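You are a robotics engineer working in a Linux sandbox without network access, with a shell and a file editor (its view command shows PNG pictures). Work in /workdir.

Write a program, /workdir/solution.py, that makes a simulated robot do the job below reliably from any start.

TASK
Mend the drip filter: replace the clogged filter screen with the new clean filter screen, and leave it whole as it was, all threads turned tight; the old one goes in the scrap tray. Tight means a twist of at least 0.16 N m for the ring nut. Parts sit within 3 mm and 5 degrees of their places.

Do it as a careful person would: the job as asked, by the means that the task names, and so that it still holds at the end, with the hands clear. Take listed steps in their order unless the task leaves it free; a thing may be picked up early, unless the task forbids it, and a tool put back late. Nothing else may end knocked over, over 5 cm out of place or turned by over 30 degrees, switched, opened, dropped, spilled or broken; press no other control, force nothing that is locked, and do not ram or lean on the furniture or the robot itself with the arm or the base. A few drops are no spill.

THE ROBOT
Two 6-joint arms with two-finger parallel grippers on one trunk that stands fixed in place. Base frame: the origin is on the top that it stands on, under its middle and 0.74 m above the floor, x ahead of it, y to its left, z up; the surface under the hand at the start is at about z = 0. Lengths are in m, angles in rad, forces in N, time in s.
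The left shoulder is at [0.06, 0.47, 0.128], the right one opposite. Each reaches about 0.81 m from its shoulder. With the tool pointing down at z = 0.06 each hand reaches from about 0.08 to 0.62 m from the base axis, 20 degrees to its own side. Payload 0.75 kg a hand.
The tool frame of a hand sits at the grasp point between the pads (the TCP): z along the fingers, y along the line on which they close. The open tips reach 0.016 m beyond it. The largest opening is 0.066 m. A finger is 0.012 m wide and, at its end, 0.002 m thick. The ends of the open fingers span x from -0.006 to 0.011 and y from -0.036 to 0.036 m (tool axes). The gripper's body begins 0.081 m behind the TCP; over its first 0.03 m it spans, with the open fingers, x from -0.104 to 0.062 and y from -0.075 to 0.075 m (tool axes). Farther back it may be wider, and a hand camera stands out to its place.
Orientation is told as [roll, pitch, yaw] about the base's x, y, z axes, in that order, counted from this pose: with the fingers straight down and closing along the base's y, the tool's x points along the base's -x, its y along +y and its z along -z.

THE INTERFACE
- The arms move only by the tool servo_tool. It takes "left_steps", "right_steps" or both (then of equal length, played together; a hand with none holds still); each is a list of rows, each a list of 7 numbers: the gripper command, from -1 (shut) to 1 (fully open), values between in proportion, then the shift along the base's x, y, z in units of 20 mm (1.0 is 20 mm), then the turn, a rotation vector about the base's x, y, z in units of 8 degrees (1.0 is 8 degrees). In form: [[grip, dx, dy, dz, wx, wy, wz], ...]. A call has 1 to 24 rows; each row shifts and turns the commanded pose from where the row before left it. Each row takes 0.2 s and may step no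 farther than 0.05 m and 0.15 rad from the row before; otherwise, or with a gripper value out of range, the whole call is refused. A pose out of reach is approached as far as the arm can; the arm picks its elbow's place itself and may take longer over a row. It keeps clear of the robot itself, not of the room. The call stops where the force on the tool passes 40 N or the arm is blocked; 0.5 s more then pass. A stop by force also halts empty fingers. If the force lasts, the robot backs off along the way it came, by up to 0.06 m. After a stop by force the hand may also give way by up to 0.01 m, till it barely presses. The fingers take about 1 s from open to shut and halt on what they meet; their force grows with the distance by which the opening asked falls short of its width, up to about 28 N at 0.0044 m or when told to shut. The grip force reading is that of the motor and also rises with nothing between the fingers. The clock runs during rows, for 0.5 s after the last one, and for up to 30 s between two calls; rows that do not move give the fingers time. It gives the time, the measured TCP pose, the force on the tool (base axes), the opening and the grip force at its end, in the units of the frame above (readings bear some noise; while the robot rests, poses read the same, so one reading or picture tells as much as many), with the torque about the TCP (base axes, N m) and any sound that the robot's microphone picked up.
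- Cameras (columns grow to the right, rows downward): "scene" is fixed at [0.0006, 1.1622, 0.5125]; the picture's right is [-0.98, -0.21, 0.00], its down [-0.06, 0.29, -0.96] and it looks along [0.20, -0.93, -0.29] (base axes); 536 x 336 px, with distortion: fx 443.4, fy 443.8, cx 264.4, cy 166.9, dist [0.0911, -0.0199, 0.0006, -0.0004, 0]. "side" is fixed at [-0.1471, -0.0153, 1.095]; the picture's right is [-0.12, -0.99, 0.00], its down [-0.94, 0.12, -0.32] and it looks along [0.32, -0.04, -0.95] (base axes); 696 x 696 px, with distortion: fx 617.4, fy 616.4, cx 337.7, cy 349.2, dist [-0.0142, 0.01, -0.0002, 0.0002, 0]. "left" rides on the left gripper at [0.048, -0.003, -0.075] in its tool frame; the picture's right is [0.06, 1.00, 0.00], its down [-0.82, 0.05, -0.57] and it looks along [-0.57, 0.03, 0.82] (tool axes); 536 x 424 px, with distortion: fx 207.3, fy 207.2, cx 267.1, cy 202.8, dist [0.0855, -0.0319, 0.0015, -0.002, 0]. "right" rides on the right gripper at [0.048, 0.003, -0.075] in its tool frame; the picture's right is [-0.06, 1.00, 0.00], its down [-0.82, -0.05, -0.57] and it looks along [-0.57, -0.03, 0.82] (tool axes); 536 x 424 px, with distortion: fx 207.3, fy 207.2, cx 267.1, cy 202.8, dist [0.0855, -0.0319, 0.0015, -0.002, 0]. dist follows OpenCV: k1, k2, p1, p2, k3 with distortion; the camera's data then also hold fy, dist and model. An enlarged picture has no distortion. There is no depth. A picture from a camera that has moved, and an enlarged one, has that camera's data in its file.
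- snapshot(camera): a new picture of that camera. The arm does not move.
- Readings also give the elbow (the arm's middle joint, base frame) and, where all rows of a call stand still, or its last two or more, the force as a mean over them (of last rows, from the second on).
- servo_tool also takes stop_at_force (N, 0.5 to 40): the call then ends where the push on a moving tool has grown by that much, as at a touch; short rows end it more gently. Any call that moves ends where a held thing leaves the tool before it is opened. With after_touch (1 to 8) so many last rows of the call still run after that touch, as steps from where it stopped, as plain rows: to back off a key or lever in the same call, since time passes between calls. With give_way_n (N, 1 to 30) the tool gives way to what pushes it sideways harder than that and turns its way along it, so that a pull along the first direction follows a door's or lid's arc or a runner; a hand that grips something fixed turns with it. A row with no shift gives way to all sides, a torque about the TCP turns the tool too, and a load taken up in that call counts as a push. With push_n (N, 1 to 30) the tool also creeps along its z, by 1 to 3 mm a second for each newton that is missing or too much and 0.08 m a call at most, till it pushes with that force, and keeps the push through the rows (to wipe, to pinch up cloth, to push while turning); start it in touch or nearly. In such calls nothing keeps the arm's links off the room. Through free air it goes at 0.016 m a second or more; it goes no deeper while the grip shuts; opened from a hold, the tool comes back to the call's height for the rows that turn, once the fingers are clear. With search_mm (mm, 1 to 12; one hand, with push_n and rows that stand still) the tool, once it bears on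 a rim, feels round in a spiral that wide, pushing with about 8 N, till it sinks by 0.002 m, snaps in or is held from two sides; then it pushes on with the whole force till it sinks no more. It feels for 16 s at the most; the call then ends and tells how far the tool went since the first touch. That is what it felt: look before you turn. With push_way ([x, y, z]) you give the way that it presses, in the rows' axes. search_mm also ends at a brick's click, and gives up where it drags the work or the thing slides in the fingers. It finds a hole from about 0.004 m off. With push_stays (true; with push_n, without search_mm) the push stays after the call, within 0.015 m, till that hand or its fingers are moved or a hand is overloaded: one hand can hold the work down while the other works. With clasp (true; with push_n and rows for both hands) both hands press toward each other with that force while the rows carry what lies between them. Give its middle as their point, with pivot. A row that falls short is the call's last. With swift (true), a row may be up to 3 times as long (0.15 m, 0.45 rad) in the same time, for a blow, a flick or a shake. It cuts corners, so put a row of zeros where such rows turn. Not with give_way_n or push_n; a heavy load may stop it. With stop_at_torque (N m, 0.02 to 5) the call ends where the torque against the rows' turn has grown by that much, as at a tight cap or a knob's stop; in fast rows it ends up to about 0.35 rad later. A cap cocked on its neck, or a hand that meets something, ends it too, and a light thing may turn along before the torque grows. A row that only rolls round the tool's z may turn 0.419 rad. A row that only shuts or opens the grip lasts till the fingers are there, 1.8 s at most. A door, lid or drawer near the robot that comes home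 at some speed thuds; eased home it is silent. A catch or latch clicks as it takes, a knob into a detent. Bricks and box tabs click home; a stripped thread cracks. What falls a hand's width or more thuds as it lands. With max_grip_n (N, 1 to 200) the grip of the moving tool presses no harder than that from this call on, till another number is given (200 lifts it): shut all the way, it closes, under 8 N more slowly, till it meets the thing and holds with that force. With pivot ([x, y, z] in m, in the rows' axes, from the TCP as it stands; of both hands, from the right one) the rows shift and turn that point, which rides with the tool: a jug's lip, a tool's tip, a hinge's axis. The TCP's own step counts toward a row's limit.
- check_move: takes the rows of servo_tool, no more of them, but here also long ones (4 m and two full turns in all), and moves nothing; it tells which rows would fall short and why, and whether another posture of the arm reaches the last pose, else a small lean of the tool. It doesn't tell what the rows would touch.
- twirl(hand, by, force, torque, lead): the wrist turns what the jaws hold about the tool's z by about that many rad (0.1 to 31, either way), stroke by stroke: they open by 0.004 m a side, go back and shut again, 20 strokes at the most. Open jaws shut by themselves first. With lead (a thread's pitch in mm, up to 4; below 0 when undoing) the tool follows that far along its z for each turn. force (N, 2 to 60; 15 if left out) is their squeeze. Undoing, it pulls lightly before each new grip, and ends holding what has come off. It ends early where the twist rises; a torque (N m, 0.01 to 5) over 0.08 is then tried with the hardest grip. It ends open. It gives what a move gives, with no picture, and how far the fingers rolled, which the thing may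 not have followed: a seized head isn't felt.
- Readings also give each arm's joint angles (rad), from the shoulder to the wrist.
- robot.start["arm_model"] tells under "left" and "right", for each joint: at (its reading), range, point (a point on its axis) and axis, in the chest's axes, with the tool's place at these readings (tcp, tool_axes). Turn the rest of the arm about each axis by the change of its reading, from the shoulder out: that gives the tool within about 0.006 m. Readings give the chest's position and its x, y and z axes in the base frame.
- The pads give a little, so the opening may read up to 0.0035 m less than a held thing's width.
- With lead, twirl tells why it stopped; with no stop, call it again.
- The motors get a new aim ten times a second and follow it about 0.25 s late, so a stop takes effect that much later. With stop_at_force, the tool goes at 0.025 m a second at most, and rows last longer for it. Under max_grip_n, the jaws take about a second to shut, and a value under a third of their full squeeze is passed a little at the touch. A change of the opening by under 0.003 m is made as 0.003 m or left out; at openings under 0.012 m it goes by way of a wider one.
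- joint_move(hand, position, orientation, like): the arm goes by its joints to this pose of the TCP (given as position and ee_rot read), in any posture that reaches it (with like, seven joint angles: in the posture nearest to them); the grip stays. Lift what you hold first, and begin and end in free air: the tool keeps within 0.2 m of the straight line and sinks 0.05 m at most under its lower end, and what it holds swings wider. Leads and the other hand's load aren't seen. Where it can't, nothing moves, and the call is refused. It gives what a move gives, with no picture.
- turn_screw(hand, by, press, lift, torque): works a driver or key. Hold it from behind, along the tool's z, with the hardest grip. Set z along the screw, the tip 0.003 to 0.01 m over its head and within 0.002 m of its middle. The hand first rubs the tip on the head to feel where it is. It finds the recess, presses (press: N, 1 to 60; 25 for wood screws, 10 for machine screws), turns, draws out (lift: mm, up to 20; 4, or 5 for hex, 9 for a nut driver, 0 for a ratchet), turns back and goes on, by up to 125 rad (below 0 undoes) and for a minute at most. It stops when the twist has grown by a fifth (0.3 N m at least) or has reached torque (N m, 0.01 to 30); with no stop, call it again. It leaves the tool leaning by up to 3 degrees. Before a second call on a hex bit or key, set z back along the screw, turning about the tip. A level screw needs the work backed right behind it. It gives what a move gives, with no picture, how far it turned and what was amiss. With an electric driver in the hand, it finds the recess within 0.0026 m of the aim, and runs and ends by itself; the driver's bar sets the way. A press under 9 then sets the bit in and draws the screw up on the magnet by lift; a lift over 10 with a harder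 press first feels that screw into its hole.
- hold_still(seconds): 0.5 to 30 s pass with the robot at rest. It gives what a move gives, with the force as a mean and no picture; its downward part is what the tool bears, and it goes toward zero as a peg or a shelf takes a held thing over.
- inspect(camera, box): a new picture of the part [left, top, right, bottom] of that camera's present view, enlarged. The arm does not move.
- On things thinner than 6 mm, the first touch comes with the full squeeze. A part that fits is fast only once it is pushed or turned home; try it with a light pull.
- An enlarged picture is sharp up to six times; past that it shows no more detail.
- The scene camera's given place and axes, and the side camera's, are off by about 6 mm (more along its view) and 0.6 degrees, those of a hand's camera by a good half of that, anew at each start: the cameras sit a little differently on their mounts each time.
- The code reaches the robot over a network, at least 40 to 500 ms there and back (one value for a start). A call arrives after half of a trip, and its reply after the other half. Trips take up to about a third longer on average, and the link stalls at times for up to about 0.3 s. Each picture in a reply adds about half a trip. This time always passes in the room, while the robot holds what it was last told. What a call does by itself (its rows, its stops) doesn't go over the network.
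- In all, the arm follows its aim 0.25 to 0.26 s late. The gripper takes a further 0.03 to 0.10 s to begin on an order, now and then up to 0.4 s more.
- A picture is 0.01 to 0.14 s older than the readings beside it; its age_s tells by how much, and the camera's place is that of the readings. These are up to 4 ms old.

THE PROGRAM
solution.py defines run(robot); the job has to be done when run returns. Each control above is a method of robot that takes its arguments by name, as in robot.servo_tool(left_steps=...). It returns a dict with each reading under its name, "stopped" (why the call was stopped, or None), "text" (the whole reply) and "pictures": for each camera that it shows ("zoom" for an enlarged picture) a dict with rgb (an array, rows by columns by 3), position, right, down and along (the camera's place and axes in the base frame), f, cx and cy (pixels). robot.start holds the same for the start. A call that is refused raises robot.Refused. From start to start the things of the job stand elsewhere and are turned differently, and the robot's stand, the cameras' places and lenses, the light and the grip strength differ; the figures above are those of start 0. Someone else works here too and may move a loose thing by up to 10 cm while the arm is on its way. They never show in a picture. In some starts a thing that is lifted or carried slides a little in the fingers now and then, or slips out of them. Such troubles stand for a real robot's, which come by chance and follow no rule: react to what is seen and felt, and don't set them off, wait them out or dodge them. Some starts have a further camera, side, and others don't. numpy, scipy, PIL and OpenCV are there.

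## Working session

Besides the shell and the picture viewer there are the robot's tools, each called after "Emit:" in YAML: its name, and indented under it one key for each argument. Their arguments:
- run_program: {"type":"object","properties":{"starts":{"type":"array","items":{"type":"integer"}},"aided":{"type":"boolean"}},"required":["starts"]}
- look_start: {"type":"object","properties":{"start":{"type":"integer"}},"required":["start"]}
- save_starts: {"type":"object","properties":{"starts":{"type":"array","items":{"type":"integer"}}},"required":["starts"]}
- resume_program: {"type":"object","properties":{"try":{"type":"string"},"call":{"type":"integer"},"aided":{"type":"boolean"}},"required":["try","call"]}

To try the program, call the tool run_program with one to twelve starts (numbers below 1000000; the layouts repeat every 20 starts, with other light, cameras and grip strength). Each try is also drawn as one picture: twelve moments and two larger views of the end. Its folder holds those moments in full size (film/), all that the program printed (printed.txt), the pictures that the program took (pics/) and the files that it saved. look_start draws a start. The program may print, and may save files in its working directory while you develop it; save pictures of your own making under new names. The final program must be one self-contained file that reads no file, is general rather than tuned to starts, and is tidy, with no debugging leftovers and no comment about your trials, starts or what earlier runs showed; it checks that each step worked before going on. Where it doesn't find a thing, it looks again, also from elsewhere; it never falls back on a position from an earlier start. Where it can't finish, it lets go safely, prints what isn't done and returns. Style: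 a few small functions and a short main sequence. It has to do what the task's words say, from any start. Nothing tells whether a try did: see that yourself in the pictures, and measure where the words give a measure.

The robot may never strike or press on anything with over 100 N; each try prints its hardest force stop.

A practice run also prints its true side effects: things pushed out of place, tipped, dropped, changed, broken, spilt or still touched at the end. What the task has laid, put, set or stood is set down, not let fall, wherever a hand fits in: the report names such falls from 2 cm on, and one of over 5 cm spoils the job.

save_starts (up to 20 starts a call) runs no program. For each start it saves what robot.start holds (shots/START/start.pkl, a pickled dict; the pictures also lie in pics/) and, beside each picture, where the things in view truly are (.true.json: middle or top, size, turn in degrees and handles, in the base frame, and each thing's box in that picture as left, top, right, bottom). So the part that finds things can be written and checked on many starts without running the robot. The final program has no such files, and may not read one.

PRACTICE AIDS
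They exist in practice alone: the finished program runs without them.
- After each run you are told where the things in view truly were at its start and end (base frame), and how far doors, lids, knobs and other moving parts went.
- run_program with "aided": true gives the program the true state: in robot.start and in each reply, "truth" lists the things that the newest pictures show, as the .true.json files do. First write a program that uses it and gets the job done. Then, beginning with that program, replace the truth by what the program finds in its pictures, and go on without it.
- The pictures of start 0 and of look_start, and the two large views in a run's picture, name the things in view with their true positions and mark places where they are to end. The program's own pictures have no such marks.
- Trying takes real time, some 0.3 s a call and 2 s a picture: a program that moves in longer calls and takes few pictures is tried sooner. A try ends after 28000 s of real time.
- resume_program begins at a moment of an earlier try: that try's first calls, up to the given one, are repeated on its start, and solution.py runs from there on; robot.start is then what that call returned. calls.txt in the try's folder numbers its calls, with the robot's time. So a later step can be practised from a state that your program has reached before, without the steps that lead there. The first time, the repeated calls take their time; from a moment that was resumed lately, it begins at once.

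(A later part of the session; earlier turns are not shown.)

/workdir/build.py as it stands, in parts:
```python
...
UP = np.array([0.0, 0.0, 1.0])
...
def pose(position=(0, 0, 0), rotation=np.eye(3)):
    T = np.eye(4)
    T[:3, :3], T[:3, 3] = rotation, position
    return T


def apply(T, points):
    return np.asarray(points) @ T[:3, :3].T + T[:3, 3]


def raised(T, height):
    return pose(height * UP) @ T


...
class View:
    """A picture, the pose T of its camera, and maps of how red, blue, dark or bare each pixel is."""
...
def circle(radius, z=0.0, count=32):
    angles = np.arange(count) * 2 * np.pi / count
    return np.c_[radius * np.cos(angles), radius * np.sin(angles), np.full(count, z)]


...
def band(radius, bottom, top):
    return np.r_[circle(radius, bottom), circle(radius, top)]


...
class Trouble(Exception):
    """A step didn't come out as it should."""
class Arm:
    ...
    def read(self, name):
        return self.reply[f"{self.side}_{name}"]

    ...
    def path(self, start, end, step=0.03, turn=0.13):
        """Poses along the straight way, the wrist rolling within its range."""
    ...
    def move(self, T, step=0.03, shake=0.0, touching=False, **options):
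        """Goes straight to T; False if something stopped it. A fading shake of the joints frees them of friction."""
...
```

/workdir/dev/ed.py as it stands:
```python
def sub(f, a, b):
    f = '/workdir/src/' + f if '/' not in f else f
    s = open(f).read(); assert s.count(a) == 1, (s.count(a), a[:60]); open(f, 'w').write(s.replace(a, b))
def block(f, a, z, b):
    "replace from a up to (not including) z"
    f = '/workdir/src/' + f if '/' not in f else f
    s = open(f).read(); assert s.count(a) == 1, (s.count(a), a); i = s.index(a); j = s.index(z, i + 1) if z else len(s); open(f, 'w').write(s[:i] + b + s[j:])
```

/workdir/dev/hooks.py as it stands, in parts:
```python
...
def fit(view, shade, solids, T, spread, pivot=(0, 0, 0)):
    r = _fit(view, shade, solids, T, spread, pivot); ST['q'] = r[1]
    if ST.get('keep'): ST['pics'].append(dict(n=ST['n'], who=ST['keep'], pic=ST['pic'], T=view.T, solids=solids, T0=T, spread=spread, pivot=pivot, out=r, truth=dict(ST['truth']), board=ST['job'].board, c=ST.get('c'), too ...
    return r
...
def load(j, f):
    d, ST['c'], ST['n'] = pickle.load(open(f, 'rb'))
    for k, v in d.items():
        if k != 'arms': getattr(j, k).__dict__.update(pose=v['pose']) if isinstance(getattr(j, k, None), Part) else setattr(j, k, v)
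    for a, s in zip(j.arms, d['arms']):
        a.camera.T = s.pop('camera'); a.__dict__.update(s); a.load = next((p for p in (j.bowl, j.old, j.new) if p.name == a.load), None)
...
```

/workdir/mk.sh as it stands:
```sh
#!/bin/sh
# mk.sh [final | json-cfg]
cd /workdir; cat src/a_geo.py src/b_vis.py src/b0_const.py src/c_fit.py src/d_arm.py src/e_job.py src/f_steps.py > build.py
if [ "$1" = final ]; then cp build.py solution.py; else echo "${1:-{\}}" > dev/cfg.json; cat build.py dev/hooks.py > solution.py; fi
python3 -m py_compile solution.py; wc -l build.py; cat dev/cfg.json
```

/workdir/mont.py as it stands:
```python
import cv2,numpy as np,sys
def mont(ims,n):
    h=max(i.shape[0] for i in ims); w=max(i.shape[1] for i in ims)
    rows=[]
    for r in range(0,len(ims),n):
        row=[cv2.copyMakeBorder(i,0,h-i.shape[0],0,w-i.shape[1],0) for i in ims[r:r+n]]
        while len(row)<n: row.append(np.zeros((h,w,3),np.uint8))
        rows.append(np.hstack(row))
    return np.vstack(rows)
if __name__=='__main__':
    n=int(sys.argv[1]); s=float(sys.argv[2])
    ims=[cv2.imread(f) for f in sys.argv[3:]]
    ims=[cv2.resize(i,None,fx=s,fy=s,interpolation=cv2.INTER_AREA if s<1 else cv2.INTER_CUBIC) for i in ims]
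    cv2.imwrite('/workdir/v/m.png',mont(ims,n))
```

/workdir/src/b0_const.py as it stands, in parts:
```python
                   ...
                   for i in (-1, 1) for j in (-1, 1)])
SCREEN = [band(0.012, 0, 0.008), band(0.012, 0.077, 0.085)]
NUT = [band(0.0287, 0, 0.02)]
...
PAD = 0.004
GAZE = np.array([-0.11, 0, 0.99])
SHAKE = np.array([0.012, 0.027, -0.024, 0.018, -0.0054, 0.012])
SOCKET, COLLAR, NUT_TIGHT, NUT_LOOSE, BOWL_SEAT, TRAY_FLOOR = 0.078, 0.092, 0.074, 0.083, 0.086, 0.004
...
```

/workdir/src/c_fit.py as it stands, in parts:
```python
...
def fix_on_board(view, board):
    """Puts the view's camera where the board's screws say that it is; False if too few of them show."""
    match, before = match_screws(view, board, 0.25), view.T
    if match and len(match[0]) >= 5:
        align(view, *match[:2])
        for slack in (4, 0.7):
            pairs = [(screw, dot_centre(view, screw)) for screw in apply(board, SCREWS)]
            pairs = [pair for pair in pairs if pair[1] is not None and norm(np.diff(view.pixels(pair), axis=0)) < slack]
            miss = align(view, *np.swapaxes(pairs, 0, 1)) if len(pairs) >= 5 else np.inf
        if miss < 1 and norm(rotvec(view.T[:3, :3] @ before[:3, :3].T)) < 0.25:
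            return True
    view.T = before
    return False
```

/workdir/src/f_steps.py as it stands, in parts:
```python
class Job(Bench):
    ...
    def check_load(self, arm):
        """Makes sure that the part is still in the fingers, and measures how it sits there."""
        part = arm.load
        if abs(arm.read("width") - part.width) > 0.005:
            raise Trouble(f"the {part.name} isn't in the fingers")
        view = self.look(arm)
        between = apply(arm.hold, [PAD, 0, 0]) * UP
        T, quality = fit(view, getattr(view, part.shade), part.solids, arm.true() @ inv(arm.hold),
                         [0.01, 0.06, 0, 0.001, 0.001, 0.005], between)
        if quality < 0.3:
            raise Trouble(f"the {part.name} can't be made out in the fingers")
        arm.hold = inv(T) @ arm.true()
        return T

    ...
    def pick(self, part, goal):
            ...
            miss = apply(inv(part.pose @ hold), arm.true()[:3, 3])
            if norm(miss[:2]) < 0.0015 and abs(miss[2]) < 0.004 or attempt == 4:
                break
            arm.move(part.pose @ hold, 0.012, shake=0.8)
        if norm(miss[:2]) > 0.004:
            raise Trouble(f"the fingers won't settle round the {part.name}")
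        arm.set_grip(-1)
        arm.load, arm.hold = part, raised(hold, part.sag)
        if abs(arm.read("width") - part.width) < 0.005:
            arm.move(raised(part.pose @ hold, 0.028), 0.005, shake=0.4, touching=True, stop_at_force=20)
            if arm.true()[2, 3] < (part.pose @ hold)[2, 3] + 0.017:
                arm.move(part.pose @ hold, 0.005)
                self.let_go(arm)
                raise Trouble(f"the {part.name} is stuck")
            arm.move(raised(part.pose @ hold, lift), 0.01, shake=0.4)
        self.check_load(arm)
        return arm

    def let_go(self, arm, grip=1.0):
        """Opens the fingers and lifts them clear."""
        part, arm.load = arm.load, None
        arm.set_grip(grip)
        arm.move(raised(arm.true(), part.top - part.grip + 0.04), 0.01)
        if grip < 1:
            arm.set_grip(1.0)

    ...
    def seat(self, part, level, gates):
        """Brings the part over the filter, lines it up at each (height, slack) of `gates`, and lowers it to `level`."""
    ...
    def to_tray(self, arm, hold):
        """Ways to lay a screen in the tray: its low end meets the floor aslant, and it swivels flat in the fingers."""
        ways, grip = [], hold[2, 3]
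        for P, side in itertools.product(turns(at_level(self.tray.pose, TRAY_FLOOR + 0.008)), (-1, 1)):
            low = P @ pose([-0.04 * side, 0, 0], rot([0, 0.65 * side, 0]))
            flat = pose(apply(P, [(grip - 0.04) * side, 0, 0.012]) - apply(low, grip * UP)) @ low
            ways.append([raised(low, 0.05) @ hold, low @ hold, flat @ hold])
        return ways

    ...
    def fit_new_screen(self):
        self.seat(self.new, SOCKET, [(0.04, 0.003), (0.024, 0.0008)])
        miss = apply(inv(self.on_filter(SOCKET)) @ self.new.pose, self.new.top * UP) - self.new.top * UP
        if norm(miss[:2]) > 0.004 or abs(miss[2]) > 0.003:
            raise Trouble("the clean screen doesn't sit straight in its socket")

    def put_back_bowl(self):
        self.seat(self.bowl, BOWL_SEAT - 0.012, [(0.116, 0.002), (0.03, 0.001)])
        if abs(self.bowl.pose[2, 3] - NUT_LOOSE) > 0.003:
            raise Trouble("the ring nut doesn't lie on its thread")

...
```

Emit:
run_program:
  starts: [0,1,12,14]
  aided: true

```text
start 0: the program ran to its end; ended at 862 s after 374 calls; force stops 0; side effects: none; picture: runs/023_start0/film.png
truly, at the start (base frame, m): clean filter screen middle [0.189, -0.101, 0.043], turned 174.0 degrees; filter bowl middle [0.22, 0.05, 0.128], turned -90.0 degrees; ring nut middle [0.22, 0.05, 0.084], turned -90.0 degrees; clogged filter screen middle [0.22, 0.05, 0.121], turned -90.0 degrees; scrap tray top [0.21, 0.27, 0.004], turned -90.0 degrees; scrap tray middle [0.21, 0.27, 0.014], turned -90.0 degrees; drip filter leaflet middle [0.497, 0.131, 0.133], turned -105.0 degrees
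truly, at the end (base frame, m): clean filter screen middle [0.22, 0.049, 0.121], turned 127.0 degrees; filter bowl middle [0.219, 0.05, 0.128], turned -28.0 degrees; ring nut middle [0.22, 0.05, 0.084], turned 24.0 degrees; clogged filter screen middle [0.221, 0.262, 0.016], turned -86.0 degrees; scrap tray top [0.213, 0.27, 0.004], turned -90.0 degrees; scrap tray middle [0.213, 0.27, 0.014], turned -90.0 degrees; drip filter leaflet middle [0.497, 0.131, 0.133], turned -105.0 degrees
Trouble: the bowl is stuck.
Trouble: the bowl is stuck.
Trouble: the clean screen doesn't sit straight in its socket.
The filter is mended.

start 1: the program ran to its end; ended at 505 s after 232 calls; force stops 0; side effects: none; picture: runs/023_start1/film.png
truly, at the start (base frame, m): clean filter screen middle [0.429, -0.016, 0.043], turned -171.0 degrees; filter bowl middle [0.32, 0.0, 0.128], turned -90.0 degrees; ring nut middle [0.32, 0.0, 0.084], turned -90.0 degrees; clogged filter screen middle [0.32, 0.0, 0.121], turned -90.0 degrees; scrap tray top [0.31, 0.22, 0.004], turned -90.0 degrees; scrap tray middle [0.31, 0.22, 0.014], turned -90.0 degrees
truly, at the end (base frame, m): clean filter screen middle [0.32, -0.001, 0.121], turned 157.0 degrees; filter bowl middle [0.421, -0.177, 0.042], turned -126.0 degrees; ring nut middle [0.42, -0.177, 0.01], turned 45.0 degrees; clogged filter screen middle [0.314, 0.219, 0.016], turned -89.0 degrees; scrap tray top [0.31, 0.22, 0.004], turned -90.0 degrees; scrap tray middle [0.31, 0.22, 0.014], turned -90.0 degrees
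Trouble: the clean screen doesn't sit straight in its socket.
Trouble: the clean screen doesn't sit straight in its socket.
Trouble: the clean screen doesn't sit straight in its socket.
Not done: fit new screen, put back bowl, tighten nut

start 12: the program ran to its end; ended at 625 s after 286 calls; force stops 0; side effects: none; picture: runs/023_start12/film.png
truly, at the start (base frame, m): clean filter screen middle [0.242, -0.006, 0.043], turned -121.0 degrees; filter bowl middle [0.17, -0.05, 0.128], turned -90.0 degrees; ring nut middle [0.17, -0.05, 0.084], turned -90.0 degrees; clogged filter screen middle [0.17, -0.05, 0.121], turned -90.0 degrees; scrap tray top [0.16, 0.17, 0.004], turned -90.0 degrees; drip filter leaflet middle [0.386, -0.11, 0.133], turned -92.0 degrees; scrap tray middle [0.16, 0.17, 0.014], turned -90.0 degrees
truly, at the end (base frame, m): clean filter screen middle [0.17, -0.05, 0.121], turned -124.0 degrees; filter bowl middle [0.214, -0.223, 0.042], turned -86.0 degrees; ring nut middle [0.213, -0.224, 0.01], turned 78.0 degrees; clogged filter screen middle [0.167, 0.151, 0.016], turned -88.0 degrees; scrap tray top [0.162, 0.163, 0.004], turned -90.0 degrees; drip filter leaflet middle [0.386, -0.11, 0.133], turned -92.0 degrees; scrap tray middle [0.162, 0.163, 0.014], turned -90.0 degrees
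Trouble: the filter can't be found.
Trouble: the filter's board isn't in view.
Trouble: the clean screen doesn't sit straight in its socket.
Trouble: the clean screen doesn't sit straight in its socket.
Trouble: the clean screen doesn't sit straight in its socket.
Not done: fit new screen, put back bowl, tighten nut

start 14: the program ran to its end; ended at 470 s after 192 calls; force stops 0; side effects: none; picture: runs/023_start14/film.png
truly, at the start (base frame, m): clean filter screen middle [0.036, -0.083, 0.043], turned 168.0 degrees; filter bowl middle [0.22, 0.0, 0.128], turned -90.0 degrees; ring nut middle [0.22, 0.0, 0.084], turned -90.0 degrees; clogged filter screen middle [0.22, 0.0, 0.121], turned -90.0 degrees; scrap tray top [0.21, 0.22, 0.004], turned -90.0 degrees; scrap tray middle [0.21, 0.22, 0.014], turned -90.0 degrees; drip filter leaflet middle [0.496, -0.068, 0.133], turned -87.0 degrees
truly, at the end (base frame, m): clean filter screen middle [0.036, -0.083, 0.043], turned 168.0 degrees; filter bowl middle [0.219, 0.0, 0.128], turned -67.0 degrees; ring nut middle [0.22, 0.0, 0.093], turned 60.0 degrees; clogged filter screen middle [0.22, 0.0, 0.121], turned -90.0 degrees; scrap tray top [0.21, 0.22, 0.004], turned -90.0 degrees; scrap tray middle [0.21, 0.22, 0.014], turned -90.0 degrees
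Trouble: the bowl is stuck.
Trouble: the bowl is stuck.
Trouble: the bowl is stuck.
Not done: take off bowl, scrap old screen, fit new screen, put back bowl, tighten nut
```

```bash
cd /workdir; for s in 0 14; do echo "--- $s"; grep -B5 "is stuck" runs/023_start$s/log.txt | grep -v "^--" | cut -c1-150 | head -12; done; echo; grep -E "nut_lifts|undo_nut|STOP" runs/023_start14/log.txt | cut -c1-130 | head; tail -qn1 runs/023_start*/log.txt
```

```text
--- 0
--- 14

77 nut_lifts False
87 nut_lifts True
91 undo_nut [([0.22, 0.0, 0.128], -103.0, 0), ([0.22, 0.0, 0.093], 68.0, 0)]
104 STOP stopped in row 5 (right hand): the force on the tool changed by as much as was asked; the commanded pose now lies on the 
132 nut_lifts True
136 undo_nut [([0.22, 0.0, 0.128], -70.0, 0), ([0.22, 0.0, 0.093], -115.0, 0)]
145 STOP stopped in row 5 (right hand): the force on the tool changed by as much as was asked; the commanded pose now lies on the 
174 nut_lifts True
178 undo_nut [([0.22, -0.001, 0.128], -68.0, 0), ([0.22, 0.0, 0.093], 57.0, 0)]
187 STOP stopped in row 4 (right hand): the force on the tool changed by as much as was asked; the commanded pose now lies on the 
374 robot 861.5 real 1454.0000989437103 cpu 32.178499372
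232 robot 504.6 real 861.4981446266174 cpu 25.269023647
286 robot 625.3 real 1077.4018049240112 cpu 30.385660639
192 robot 469.9 real 680.4534404277802 cpu 17.355236308
```

```bash
cd /workdir && sed -n '/===== fit_new/,$p' runs/023_start0/log.txt | grep -v " look " | cut -c1-165 | awk '/===== fit_new/{c++} c<2' | head -50
```

```text
215 ===== fit_new_screen
215 travel right to [196.2 -86.4 224.4] strain 0.52 room 125
215 travel left to [280 450 320] strain 0.70 room 304
216 move l [268 446 317] ln [-0 -0] y-0 lagz -3 miss [0.4 -1.3 -3.4] 
217 move r [197 -93 219] ln [0 -1] y0 lagz -6 miss [-0.6 -1.5 -5.5] 
218 sightings clean screen 0.61@[187 -94] 0.20@[554 -489] 0.17@[590 -519]
218 spot clean screen True at [189.5 -99.3 39.9] lean [-0 -0] ERR [0.5 1.7 -3.1] tilt 0 yaw 174
218 plan clean screen right tilt 11 yaw 60
218 travel right to [189.4 -90.6 123.2] strain 0.42 room 24
219 move r [192 -94 116] ln [6 9] y60 lagz -7 miss [0.7 1.6 -7.2] 
220 track clean screen q 0.71 at [189.8 -99 41.1] lean [0.1 -0.6] ERR [0.8 2 -1.9] tilt 0 yaw 174
221 move r [192 -95 109] ln [6 9] y60 miss [-0 -0.3 -5.3] sh
222 track clean screen q 0.69 at [189.8 -99.1 41.4] lean [-0 -1] ERR [0.8 1.9 -1.6] tilt 0 yaw 174
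223 move r [192 -98 52] ln [6 11] y60 miss [0.1 -1.8 -0] sh
224 track clean screen q 0.66 at [189.1 -100.1 44.5] lean [-0.8 -1.3] ERR [0.1 0.9 1.5] tilt 0 yaw 174
225 set_grip (-1,) r [192 -98 52] ln [6 10] y60 Fz 0 w 22.7
226 move r [191 -98 81] ln [6 11] y60 lagz -2 Fz -2 w 22.7 miss [0.1 -0.9 -2.2] sh
227 move r [190 -96 123] ln [6 11] y60 Fz -3 w 22.7 miss [-0.7 0.5 -5] sh
228 check_load q 0.61 at [188.7 -98.9 115] lean [-0.7 -1.2] ERR [0.7 1.1 1] tilt 1 yaw 174 grip@ [-0.8 -0 49.6] tilt [10.9 -0.1]
228 travel right to [225 55.1 168.4] strain 0.89 room 26
229 move r [190 -97 165] ln [6 10] y60 lagz -4 Fz -7 w 22.7 miss [0.2 -0.2 -3.7] 
230 move r [223 52 172] ln [12 2] y14 lagz 3 Fz -6 w 22.7 miss [0.3 1.1 3.3] 
231 check_load q 0.74 at [223.4 48.6 162.3] lean [-0.3 0.2] ERR [-0.6 -0.4 -1.7] tilt 1 yaw 127 grip@ [0.1 0 49.4] tilt [12.2 -0.2]
232 move r [224 54 166] ln [13 2] y13 Fz 5 w 22.7 miss [0.3 3 -2.7] sh
233 check_load q 0.71 at [220.1 52.8 158] lean [-1.2 0.8] ERR [-0.9 -0.2 -1] tilt 2 yaw 127 grip@ [0.3 0.1 49.3] tilt [12.2 -0.1]
234 check_load q 0.71 at [220 52.8 157.9] lean [-1.3 0.8] ERR [-1 -0.2 -1.1] tilt 2 yaw 127 grip@ [0.3 0.1 49.3] tilt [12.2 -0.1]
235 move r [224 51 151] ln [12 3] y14 Fz -3 w 22.7 miss [-0.1 -0.4 -1.4] sh
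236 check_load q 0.67 at [220.6 50.1 143] lean [0.5 -0.2] ERR [-0.4 0.1 -1] tilt 0 yaw 128 grip@ [0.3 -0.1 49.3] tilt [12.2 -0.5]
237 move r [224 52 127] ln [12 3] y14 lagz 2 Fz 6 w 22.7 miss [-0.4 0.7 1.8] sh
239 set_grip (1.0,) r [225 51 127] ln [12 3] y13 lagz 2
240 move r [226 51 206] ln [13 3] y13 lagz 6 miss [0.5 -0.4 6.2] 
241 track clean screen q 0.95 at [221.2 50.4 117.1] lean [0.2 0.1] ERR [0.2 0.4 -3.9] tilt 0 yaw 128
```

```bash
cd /workdir && sed -n '/===== put_back/,$p' runs/023_start0/log.txt | grep -v -E " look | take_bear|set_grip" | cut -c1-160 | awk '/===== tighten/{t=1} !t || /grip_nut|twist|STOP/' | tail -n +8 | head -70
```

```text
267 move l [340 87 146] ln [6 -1] y0 lagz 8 miss [0.4 -1.4 7.8] 
268 track bowl q 0.73 at [333.8 90.7 12.1] lean [-0.6 -0.2] ERR [-5.2 7.7 2.1] tilt 0 yaw 58
269 move l [337 91 130] ln [6 -1] y0 miss [-1.4 -0 1.5] sh
270 track bowl q 0.64 at [334 89.5 11.8] lean [-0.5 0.1] ERR [-5 6.5 1.8] tilt 0 yaw 58
271 move l [338 91 51] ln [6 0] y-0 miss [0.8 1.2 -1.3] sh
272 track bowl q 0.53 at [334.4 87.3 8.6] lean [-0.3 -0.1] ERR [-4.6 4.3 -1.4] tilt 0 yaw 58
273 move l [338 87 51] ln [6 0] y-0 miss [-0.2 -0.8 2] sh
274 track bowl q 0.45 at [335 87.2 8.8] lean [-0.2 -0.1] ERR [-4 4.2 -1.2] tilt 0 yaw 58
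276 move l [339 88 69] ln [6 1] y0 lagz -8 Fz -2 w 38.2 miss [0.1 0.6 -7.9] sh
277 move l [340 86 126] ln [5 1] y0 Fz -4 w 38.2 miss [0.8 -0.9 -8.8] sh
278 check_load q 0.80 at [334.6 87.4 72.7] lean [0.7 -1] ERR [-4.4 5.4 -1.3] tilt 1 yaw 57 grip@ [0.4 -0.3 63.4] tilt [6.2 -0.1]
278 travel left to [226.2 54 253.8] strain 0.78 room 30
279 move l [340 83 261] ln [6 -0] y0 lagz 8 Fz -10 w 38.2 miss [0.3 -3.5 7.7] 
280 move l [226 44 255] ln [6 -1] y-2 lagz 1 Fz 6 w 38.2 miss [1.8 -5.3 1.2] 
281 check_load q 0.62 at [222.3 44.3 200.9] lean [-1.1 0.3] ERR [-1.7 0.3 -1.1] tilt 1 yaw 53 grip@ [0.6 -0.1 63.6] tilt [5.7 -0.2]
282 move l [225 47 260] ln [6 -1] y-2 Fz -4 w 38.2 miss [-0 -2.8 6.1] sh
283 check_load q 0.67 at [220.4 46.6 206] lean [-0.6 0.2] ERR [-1.6 -0.4 -1] tilt 2 yaw 54 grip@ [0.9 -0.1 63.5] tilt [5.5 -0.2]
284 move l [226 50 255] ln [5 -1] y-2 Fz -2 w 38.2 miss [1 -0.2 0.8] sh
285 check_load q 0.66 at [221.6 49.9 200.7] lean [-0.3 0.4] ERR [-0.4 -0.1 -1.3] tilt 2 yaw 54 grip@ [1.2 -0.1 63.9] tilt [5 -0.3]
286 check_load q 0.64 at [221.6 49.8 200.7] lean [-0.6 0.4] ERR [-0.4 -0.2 -2.3] tilt 2 yaw 54 grip@ [1.4 -0 63.9] tilt [4.7 -0.4]
288 move l [225 52 167] ln [5 -0] y-1 Fz 2 w 38.2 miss [-0.5 2 -0.9] sh
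289 check_load q 0.51 at [219.2 51.4 113.8] lean [-0.1 -0.2] ERR [0.2 0.4 -1.2] tilt 3 yaw 56 grip@ [1.7 0.1 63] tilt [4.5 -0.3]
290 move l [226 52 168] ln [4 -0] y-1 Fz -4 w 38.2 miss [0.8 1.4 0.6] sh
291 check_load q 0.57 at [220.9 51.4 114.6] lean [-0.6 -0.1] ERR [-0.1 0.4 -1.4] tilt 3 yaw 55 grip@ [2.1 0.1 63] tilt [3.9 -0.4]
292 move l [226 50 166] ln [4 -1] y-1 Fz 1 w 38.2 miss [0.2 -0.2 -1] sh
293 check_load q 0.56 at [220 49.3 113.3] lean [0 0.2] ERR [-0 0.3 -0.7] tilt 4 yaw 55 grip@ [2.4 0.1 63] tilt [4 -0.4]
294 move l [226 50 140] ln [4 -1] y-2 lagz 5 Fz 0 w 38.2 miss [-0.8 -0.2 5.2] sh
297 move l [225 50 221] ln [4 -0] y-1 lagz -4 miss [-0.9 -0.3 -4.5] 
298 track bowl q 0.61 at [219.8 50.2 94] lean [-0.5 -0.1] ERR [-0.2 0.2 1] tilt 0 yaw 56
318 grip_nut [82.2 106] [([0.219, 0.05, 0.128], -28.0, 0), ([0.22, 0.05, 0.093], 54.0, 0)]
326 grip_nut [80.6 100.8] [([0.219, 0.05, 0.128], -28.0, 0), ([0.22, 0.05, 0.092], -123.0, 0)]
332 grip_nut [79.1 100.4] [([0.219, 0.05, 0.128], -28.0, 0), ([0.22, 0.05, 0.09], 59.0, 0)]
338 grip_nut [77.5 101.7] [([0.219, 0.05, 0.128], -28.0, 0), ([0.22, 0.05, 0.089], -119.0, 0)]
344 grip_nut [76 98] [([0.219, 0.05, 0.128], -28.0, 0), ([0.22, 0.05, 0.087], 62.0, 0)]
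350 grip_nut [74.7 101.4] [([0.219, 0.05, 0.128], -28.0, 0), ([0.22, 0.05, 0.086], -115.0, 0)]
356 grip_nut [73 99.3] [([0.219, 0.05, 0.128], -28.0, 0), ([0.22, 0.05, 0.084], 67.0, 0)]
357 STOP stopped in row 8 (left hand): the torque grew by the amount asked; the commanded pose is now the measured one
358 twist 0.05 nut 31.0
359 twist 0.20 nut 30.0
360 twist 0.27 nut 29.0
361 twist 0.28 nut 28.0
362 twist 0.35 nut 27.0
363 twist 0.40 nut 26.0
364 twist 0.47 nut 26.0
365 twist 0.55 nut 25.0
366 twist 0.59 nut 24.0
```

```bash
cd /workdir && grep -n -E "TROUBLE|=====|anchor|sightings bowl" runs/023_start12/log.txt | cut -c1-170 | head -14; sed -n '/===== scrap/,/===== fit/p' runs/023_start12/log.txt | grep -v -E " look " | tail -16 | cut -c1-150; grep -E "look|check_load" runs/023_start1/log.txt | sed -n '/clean/,$p' | head -0;  sed -n '/===== fit_new/,$p' runs/023_start1/log.txt | grep -E "look|check_load" | head -14 | cut -c1-150
```

```text
1:0 ===== survey
8:12 sightings bowl 0.68@[170 -32] 0.39@[177 -5] 0.38@[181 -0]
33:30 ===== survey
40:42 sightings bowl 0.70@[172 -35] 0.41@[175 -6] 0.41@[172 -8] 0.32@[173 -36]
49:48 anchor board [173.5 -44.6 0] [0 0 -3.3] [-9.2 3.7 4.9] [-5.2 3.8 -2.9] [9.2 -3.7 -2.2] [-1.2 0.7 -2.3]
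54:48 ===== take_off_bowl
67:62 TROUBLE take_bearings the filter's board isn't in view
68:62 ===== take_off_bowl
184:152 ===== scrap_old_screen
227:178 ===== fit_new_screen
294:220 ===== fit_new_screen
347:254 ===== fit_new_screen
167 spot scrap tray True at [141.3 169.6 18.1] lean [-0 0] ERR [-18.7 -0.4 4.1] tilt 0 yaw -90
168 check_load q 0.60 at [142 181.3 203.6] lean [15.2 0.6] ERR [-14 0.3 2.6] tilt 15 yaw -56 grip@ [0.5 -0.3 59.9] tilt [16.2 0.3]
168 travel left to [157.7 175.9 107.9] strain 0.42 room 55
169 move l [141 170 119] ln [-19 1] y-4 lagz 11 Fz 4 w 22.6 miss [-0.2 0.7 10.9] 
170 move l [141 171 81] ln [-19 1] y-4 Fz -1 w 22.6 miss [-0.2 1.8 7.9] sh
171 move l [143 166 61] ln [-20 2] y-5 lagz 3 Fz 4 w 22.6 miss [0.7 -3 3.1] 
172 set_grip (-1, 5) l [142 166 61] ln [-20 2] y-5 lagz 3 Fz 3 w 23.2
173 move l [161 167 24] ln [-21 2] y-6 lagz 3 Fz 7 w 23.3 miss [-5 -1 3.1] 
174 set_grip (0.3,) l [163 168 24] ln [-21 2] y-5 lagz 3 Fz 8 w 42.8
175 move l [162 169 83] ln [-21 3] y-6 lagz -7 Fz -7 w 43.2 miss [-1.5 0.7 -6.9] 
176 set_grip (1.0,) l [162 169 83] ln [-21 3] y-6 lagz -6
176 travel left to [174.7 178.8 238.6] strain 0.51 room 193
177 move l [160 168 232] ln [-1 1] y-0 lagz -7 miss [1.2 -5.5 -7] 
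178 sightings scrap tray 0.91@[158 168]
178 spot scrap tray True at [142 161.7 18.5] lean [-0 0] ERR [-20 -1.3 4.5] tilt 0 yaw -90
178 ===== fit_new_screen
144 look nofix
146 look nofix
148 look nofix
150 look nofix
152 look nofix
154 look nofix
158 look nofix
158 check_load q 0.70 at [430.2 -17 102.9] lean [0.6 0.5] ERR [1.2 -2 -3.1] tilt 1 yaw -170 grip@ [0.6 0.1 53.4] tilt [17.8 -0.2]
161 look fix [0.9 0.6 -0.9] 0.4d
161 check_load q 0.72 at [321.3 3 162] lean [-0.3 1.3] ERR [1.3 -0 -2] tilt 2 yaw 160 grip@ [1.3 0.1 53.2] tilt [18.5 -0.3]
162 look fix [-0.5 -0.4 0.4] 0.4d
162 check_load q 0.71 at [320.8 2.5 162.4] lean [-0.5 1.5] ERR [-0.2 -0.5 -1.6] tilt 2 yaw 160 grip@ [1.3 0.1 53.2] tilt [18.5 -0.4]
164 look fix [-0 -0.2 -0.2] 0.3d
164 check_load q 0.74 at [320.4 2.1 153.1] lean [-1.3 0.3] ERR [0.4 -0.9 -1.9] tilt 2 yaw 160 grip@ [1.4 0.2 53.2] tilt [18.5 -0.3]
```

```bash
cd /workdir && sed -n '8,32p;54,67p' runs/023_start12/log.txt | cut -c1-130 | grep -v "280 -\?450"; ls runs/023_start12/pics | grep zoom.png | head -16 | tr '\n' ' '
```

```text
12 sightings bowl 0.68@[170 -32] 0.39@[177 -5] 0.38@[181 -0]
12 travel left to [71.5 69.9 340.5] strain 0.65 room 54
13 move r [280 -468 323] ln [-1 1] y-0 lagz 3 miss [-0.6 -0.3 3.1] 
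14 move l [72 55 340] ln [15 -15] y-45 lagz -1 miss [-0 3.7 -0.8] 
15 travel right to [173.9 -62.7 316.3] strain 0.73 room 30
16 move l [227 409 325] ln [-0 -1] y-0 lagz 5 miss [-5.2 -0.5 5.1] 
17 move r [136 -107 314] ln [5 10] y60 lagz -3 miss [-4.6 -1.2 -2.8] 
18 travel left to [59.4 65.5 333.5] strain 0.70 room 44
19 move r [273 -496 322] ln [-0 1] y0 lagz 2 miss [-0.3 -0.9 2.4] 
20 move l [50 26 334] ln [19 -11] y-30 lagz -0 miss [-2.2 4.7 -0] 
21 travel right to [174.1 -67.7 324.8] strain 0.74 room 38
22 move l [226 413 325] ln [-0 -1] y0 lagz 5 miss [-4.6 0.3 5.3] 
23 move r [137 -110 322] ln [5 10] y60 lagz -3 miss [-2.8 -2.2 -2.6] 
24 travel left to [59.6 72.6 340.8] strain 0.71 room 51
25 move r [267 -499 322] ln [-0 1] y0 lagz 2 miss [-1.7 0.4 1.6] 
26 move l [46 24 338] ln [19 -11] y-30 lagz -3 miss [-3 1.5 -2.5] 
27 travel right to [170.7 -72.9 346.6] strain 0.80 room 60
28 move l [228 414 323] ln [-0 -1] y-0 lagz 3 miss [-2.3 2.3 2.6] 
29 move r [135 -114 345] ln [5 10] y60 lagz -2 miss [-1.3 0.1 -1.9] 
48 ===== take_off_bowl
48 travel right to [177.5 -44.9 215] strain 0.63 room 29
49 move r [174 -53 220] ln [1 0] y-3 lagz 5 miss [-0.3 -3.1 4.9] 
50 take_bearings fix [2.1 0.3 1.3] 0.5d
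51 move r [173 -54 213] ln [0 -1] y-3 miss [-1.3 -3.6 -2.5] sh
52 take_bearings fix [-0.3 -0.1 0.2] 0.1d
53 move r [170 -50 142] ln [0 0] y-0 miss [-1 -0.2 1.9] sh
54 take_bearings fix [0.5 0.5 -0.1] 0.2d
55 move r [173 -50 140] ln [0 0] y0 miss [1.8 -0.2 -0.5] sh
56 take_bearings fix [-0.1 0 -0.1] 0.2d
59 move r [168 -48 139] ln [-1 -2] y178 miss [-0.5 1.8 -0.6] sh
60 take_bearings fix [-2.4 -0.3 0.8] 0.2d
61 move r [170 -51 135] ln [-0 -1] y177 miss [1.2 -0.6 -4.7] sh
62 TROUBLE take_bearings the filter's board isn't in view
017_zoom.png 021_zoom.png 025_zoom.png 029_zoom.png 033_zoom.png 037_zoom.png 055_zoom.png 059_zoom.png 062_zoom.png 064_zoom.png 067_zoom.png 069_zoom.png 075_zoom.png 078_zoom.png 082_zoom.png 084_zoom.png 
```

```bash
cd /workdir && rm -f v/m.png; P=runs/023_start12/pics; python3 mont.py 3 1 $P/017_zoom.png $P/021_zoom.png $P/029_zoom.png $P/067_zoom.png $P/075_zoom.png $P/078_zoom.png; ls v/m.png
```

```text
v/m.png
```

View /workdir/v/m.png

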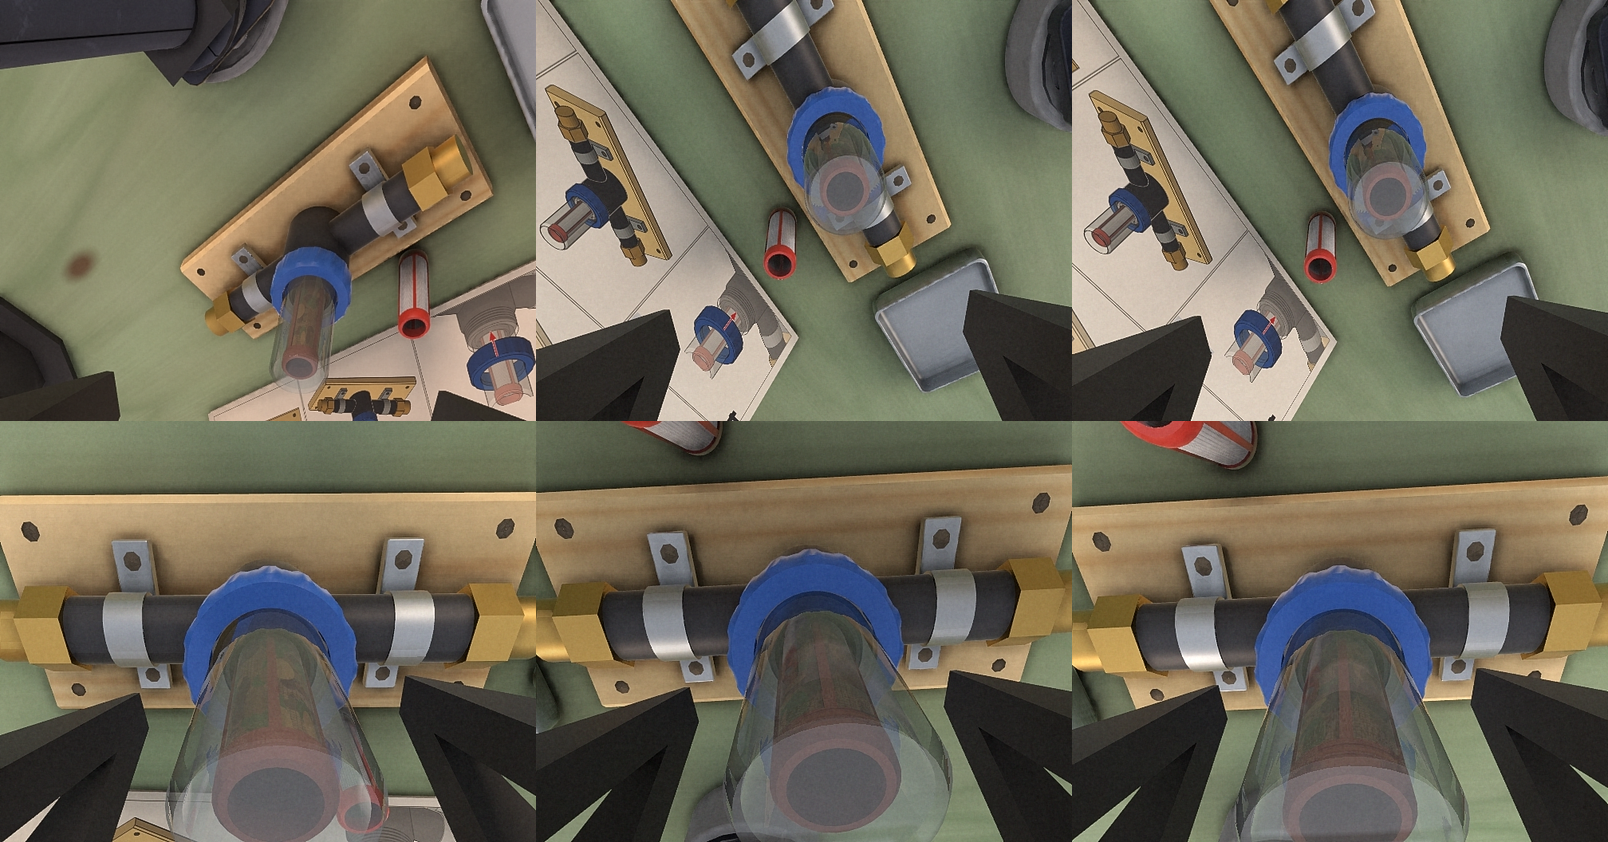

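```bash
cd /workdir && cat > dev/t15.py <<'E'
import sys; sys.path.insert(0,'/workdir'); sys.path.insert(0,'/workdir/dev')
from ov import *
np.set_printoptions(suppress=True, precision=1, linewidth=200)
F=[]
for r in ('023_start0','023_start1','023_start12'):
    for f in pickle.load(open(f'runs/{r}/fits.pkl','rb')):
        if abs(norm(f['solids'][-1][0,:2])-.012)<.001 and norm(f['out'][0][:2,3]-f['board'][:2,3])<.01:
            P=apply(f['out'][0],.0425*UP)
            n=min((n for n in f['truth'] if 'screen' in n),key=lambda n:norm(np.array(f['truth'][n]['centre'])-P)); f['name']=n; F.append(f)
print(len(F))
def test(S,tag):
    rows={}
    for f in F:
        v=View(f['pic'],f['T']); T,q=fit(v,v.red,S[-len(f['solids']):],f['T0'],f['spread'],f['pivot'])
        e=(apply(inv(f['board']),apply(T,.0425*UP))+f['c']-f['truth'][f['name']]['centre'])*1000
        if f['who']=='track': e[2]-=-.5
        k=(f['who'],f['name'][:5],'far' if f['tool'][2,3]>.17 and f['who']=='track' else 'near'); rows.setdefault(k,[]).append([*e,q*10])
    print(tag,' | '.join(f"{k[0][0]}{k[1]}{k[2]} {np.mean(v,0)}" for k,v in sorted(rows.items())))
for r,l,ch in ((.012,.008,0),(.012,.010,0),(.012,.008,.001),(.012,.009,.001),(.0118,.008,.0005),(.0118,.009,.001)):
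    top=np.r_[band(r,.085-l,.085-ch),circle(r-ch,.085)]; test([top*[1,1,-1]+.085*UP,top],(r,l,ch))
E
python3 dev/t15.py
```

```text
99
(0.012, 0.008, 0) ccleannear [-0.3  0.2 -1.1  6.3] | ccloggnear [ 0.1  0.  -1.2  5.5] | tcleanfar [ 0.6  0.2 -3.5  9.6] | tcleannear [ 1.   0.1 -1.2  8.3] | tcloggfar [ 0.5 -0.1 -3.   8.4] | tcloggnear [ 0.9 -0.3 -0.9  6.6]
(0.012, 0.01, 0) ccleannear [ 0.8  0.1 -1.9  6.2] | ccloggnear [ 1.3 -0.4 -1.9  5.1] | tcleanfar [ 1.6  0.2 -4.9  9.5] | tcleannear [ 1.8  0.  -1.9  6.9] | tcloggfar [ 1.5 -0.3 -4.4  8.2] | tcloggnear [ 1.6 -0.7 -1.3  5.8]
(0.012, 0.008, 0.001) ccleannear [-1.1  0.2  0.   6.5] | ccloggnear [-0.7  0.3 -0.2  5.6] | tcleanfar [ 0.2  0.2 -1.9  9.6] | tcleannear [ 0.8  0.2 -0.3  8.7] | tcloggfar [-0.   0.1 -1.3  8.4] | tcloggnear [ 0.3  0.  -0.   6.6]
(0.012, 0.009, 0.001) ccleannear [-0.5  0.2 -0.4  6.6] | ccloggnear [-0.1  0.  -0.7  5.7] | tcleanfar [ 0.6  0.2 -2.6  9.6] | tcleannear [ 0.7  0.1 -0.4  8.8] | tcloggfar [ 0.5 -0.1 -2.1  8.4] | tcloggnear [ 0.6 -0.1 -0.2  6.8]
(0.0118, 0.008, 0.0005) ccleannear [-1.1  0.1 -0.1  6.3] | ccloggnear [-0.8  0.3 -0.3  5.7] | tcleanfar [-0.3  0.3 -1.1  9.6] | tcleannear [ 0.1  0.2 -0.2  8.6] | tcloggfar [-0.6  0.3 -0.8  8.4] | tcloggnear [-0.2  0.2  0.   6.8]
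(0.0118, 0.009, 0.001) ccleannear [-1.   0.1  0.1  6.5] | ccloggnear [-0.6  0.2 -0.2  5.6] | tcleanfar [-0.1  0.3 -0.9  9.6] | tcleannear [-0.2  0.2  0.1  8.8] | tcloggfar [-0.4  0.2 -0.7  8.4] | tcloggnear [-0.4  0.3  0.3  6.9]
```

```bash
cd /workdir && python3 - <<'E'
import sys; sys.path.insert(0,'dev')
from ed import *
sub('b0_const.py',"SCREEN = [band(0.012, 0, 0.008), band(0.012, 0.077, 0.085)]","SCREEN = [np.r_[band(0.012, 0.001, 0.009), circle(0.011)], np.r_[band(0.012, 0.076, 0.084), circle(0.011, 0.085)]]")
sub('b0_const.py',"GAZE = np.array([-0.11, 0, 0.99])","GAZE = np.array([-0.22, 0, 0.975])")
sub('c_fit.py',"        for slack in (4, 0.7):","        for slack in np.array([0.02, 0.0035]) * view.focal[0]:")
sub('c_fit.py',"        if miss < 1 and","        if miss < slack and")
sub('f_steps.py',"[0.01, 0.06, 0, 0.001, 0.001, 0.005], between)","[0.01, 0.06, 0, 0.001 * (part is not self.bowl), 0.001, 0.005], between)")
block('f_steps.py','        if abs(arm.read("width") - part.width) < 0.005:','    def let_go','''        try:
            arm.move(raised(part.pose @ hold, 0.03), 0.005, shake=0.4, touching=True)
            if self.check_load(arm)[2, 3] < part.pose[2, 3] + 0.006:
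                raise Trouble(f"the {part.name} is stuck")
        except Trouble:
            arm.move(part.pose @ hold, 0.005)
            self.let_go(arm)
            raise
        arm.move(raised(part.pose @ hold, lift), 0.01, shake=0.4)
        self.check_load(arm)
        return arm

''')
sub('f_steps.py',"(grip - 0.04) * side, 0, 0.012]","(grip - 0.04) * side, 0, 0.016]")
sub('f_steps.py',"if norm(miss[:2]) > 0.004 or abs(miss[2]) > 0.003:","if norm(miss[:2]) > 0.005 or miss[2] > 0.002:")
sub('f_steps.py',"""        self.seat(self.new, SOCKET""","""        self.seat(self.new, SOCKET""")
sub('f_steps.py',"if abs(self.bowl.pose[2, 3] - NUT_LOOSE) > 0.003:","if abs(self.bowl.pose[2, 3] - NUT_LOOSE) > 0.004:")
E
./mk.sh
```

```text
932 build.py
{}
```

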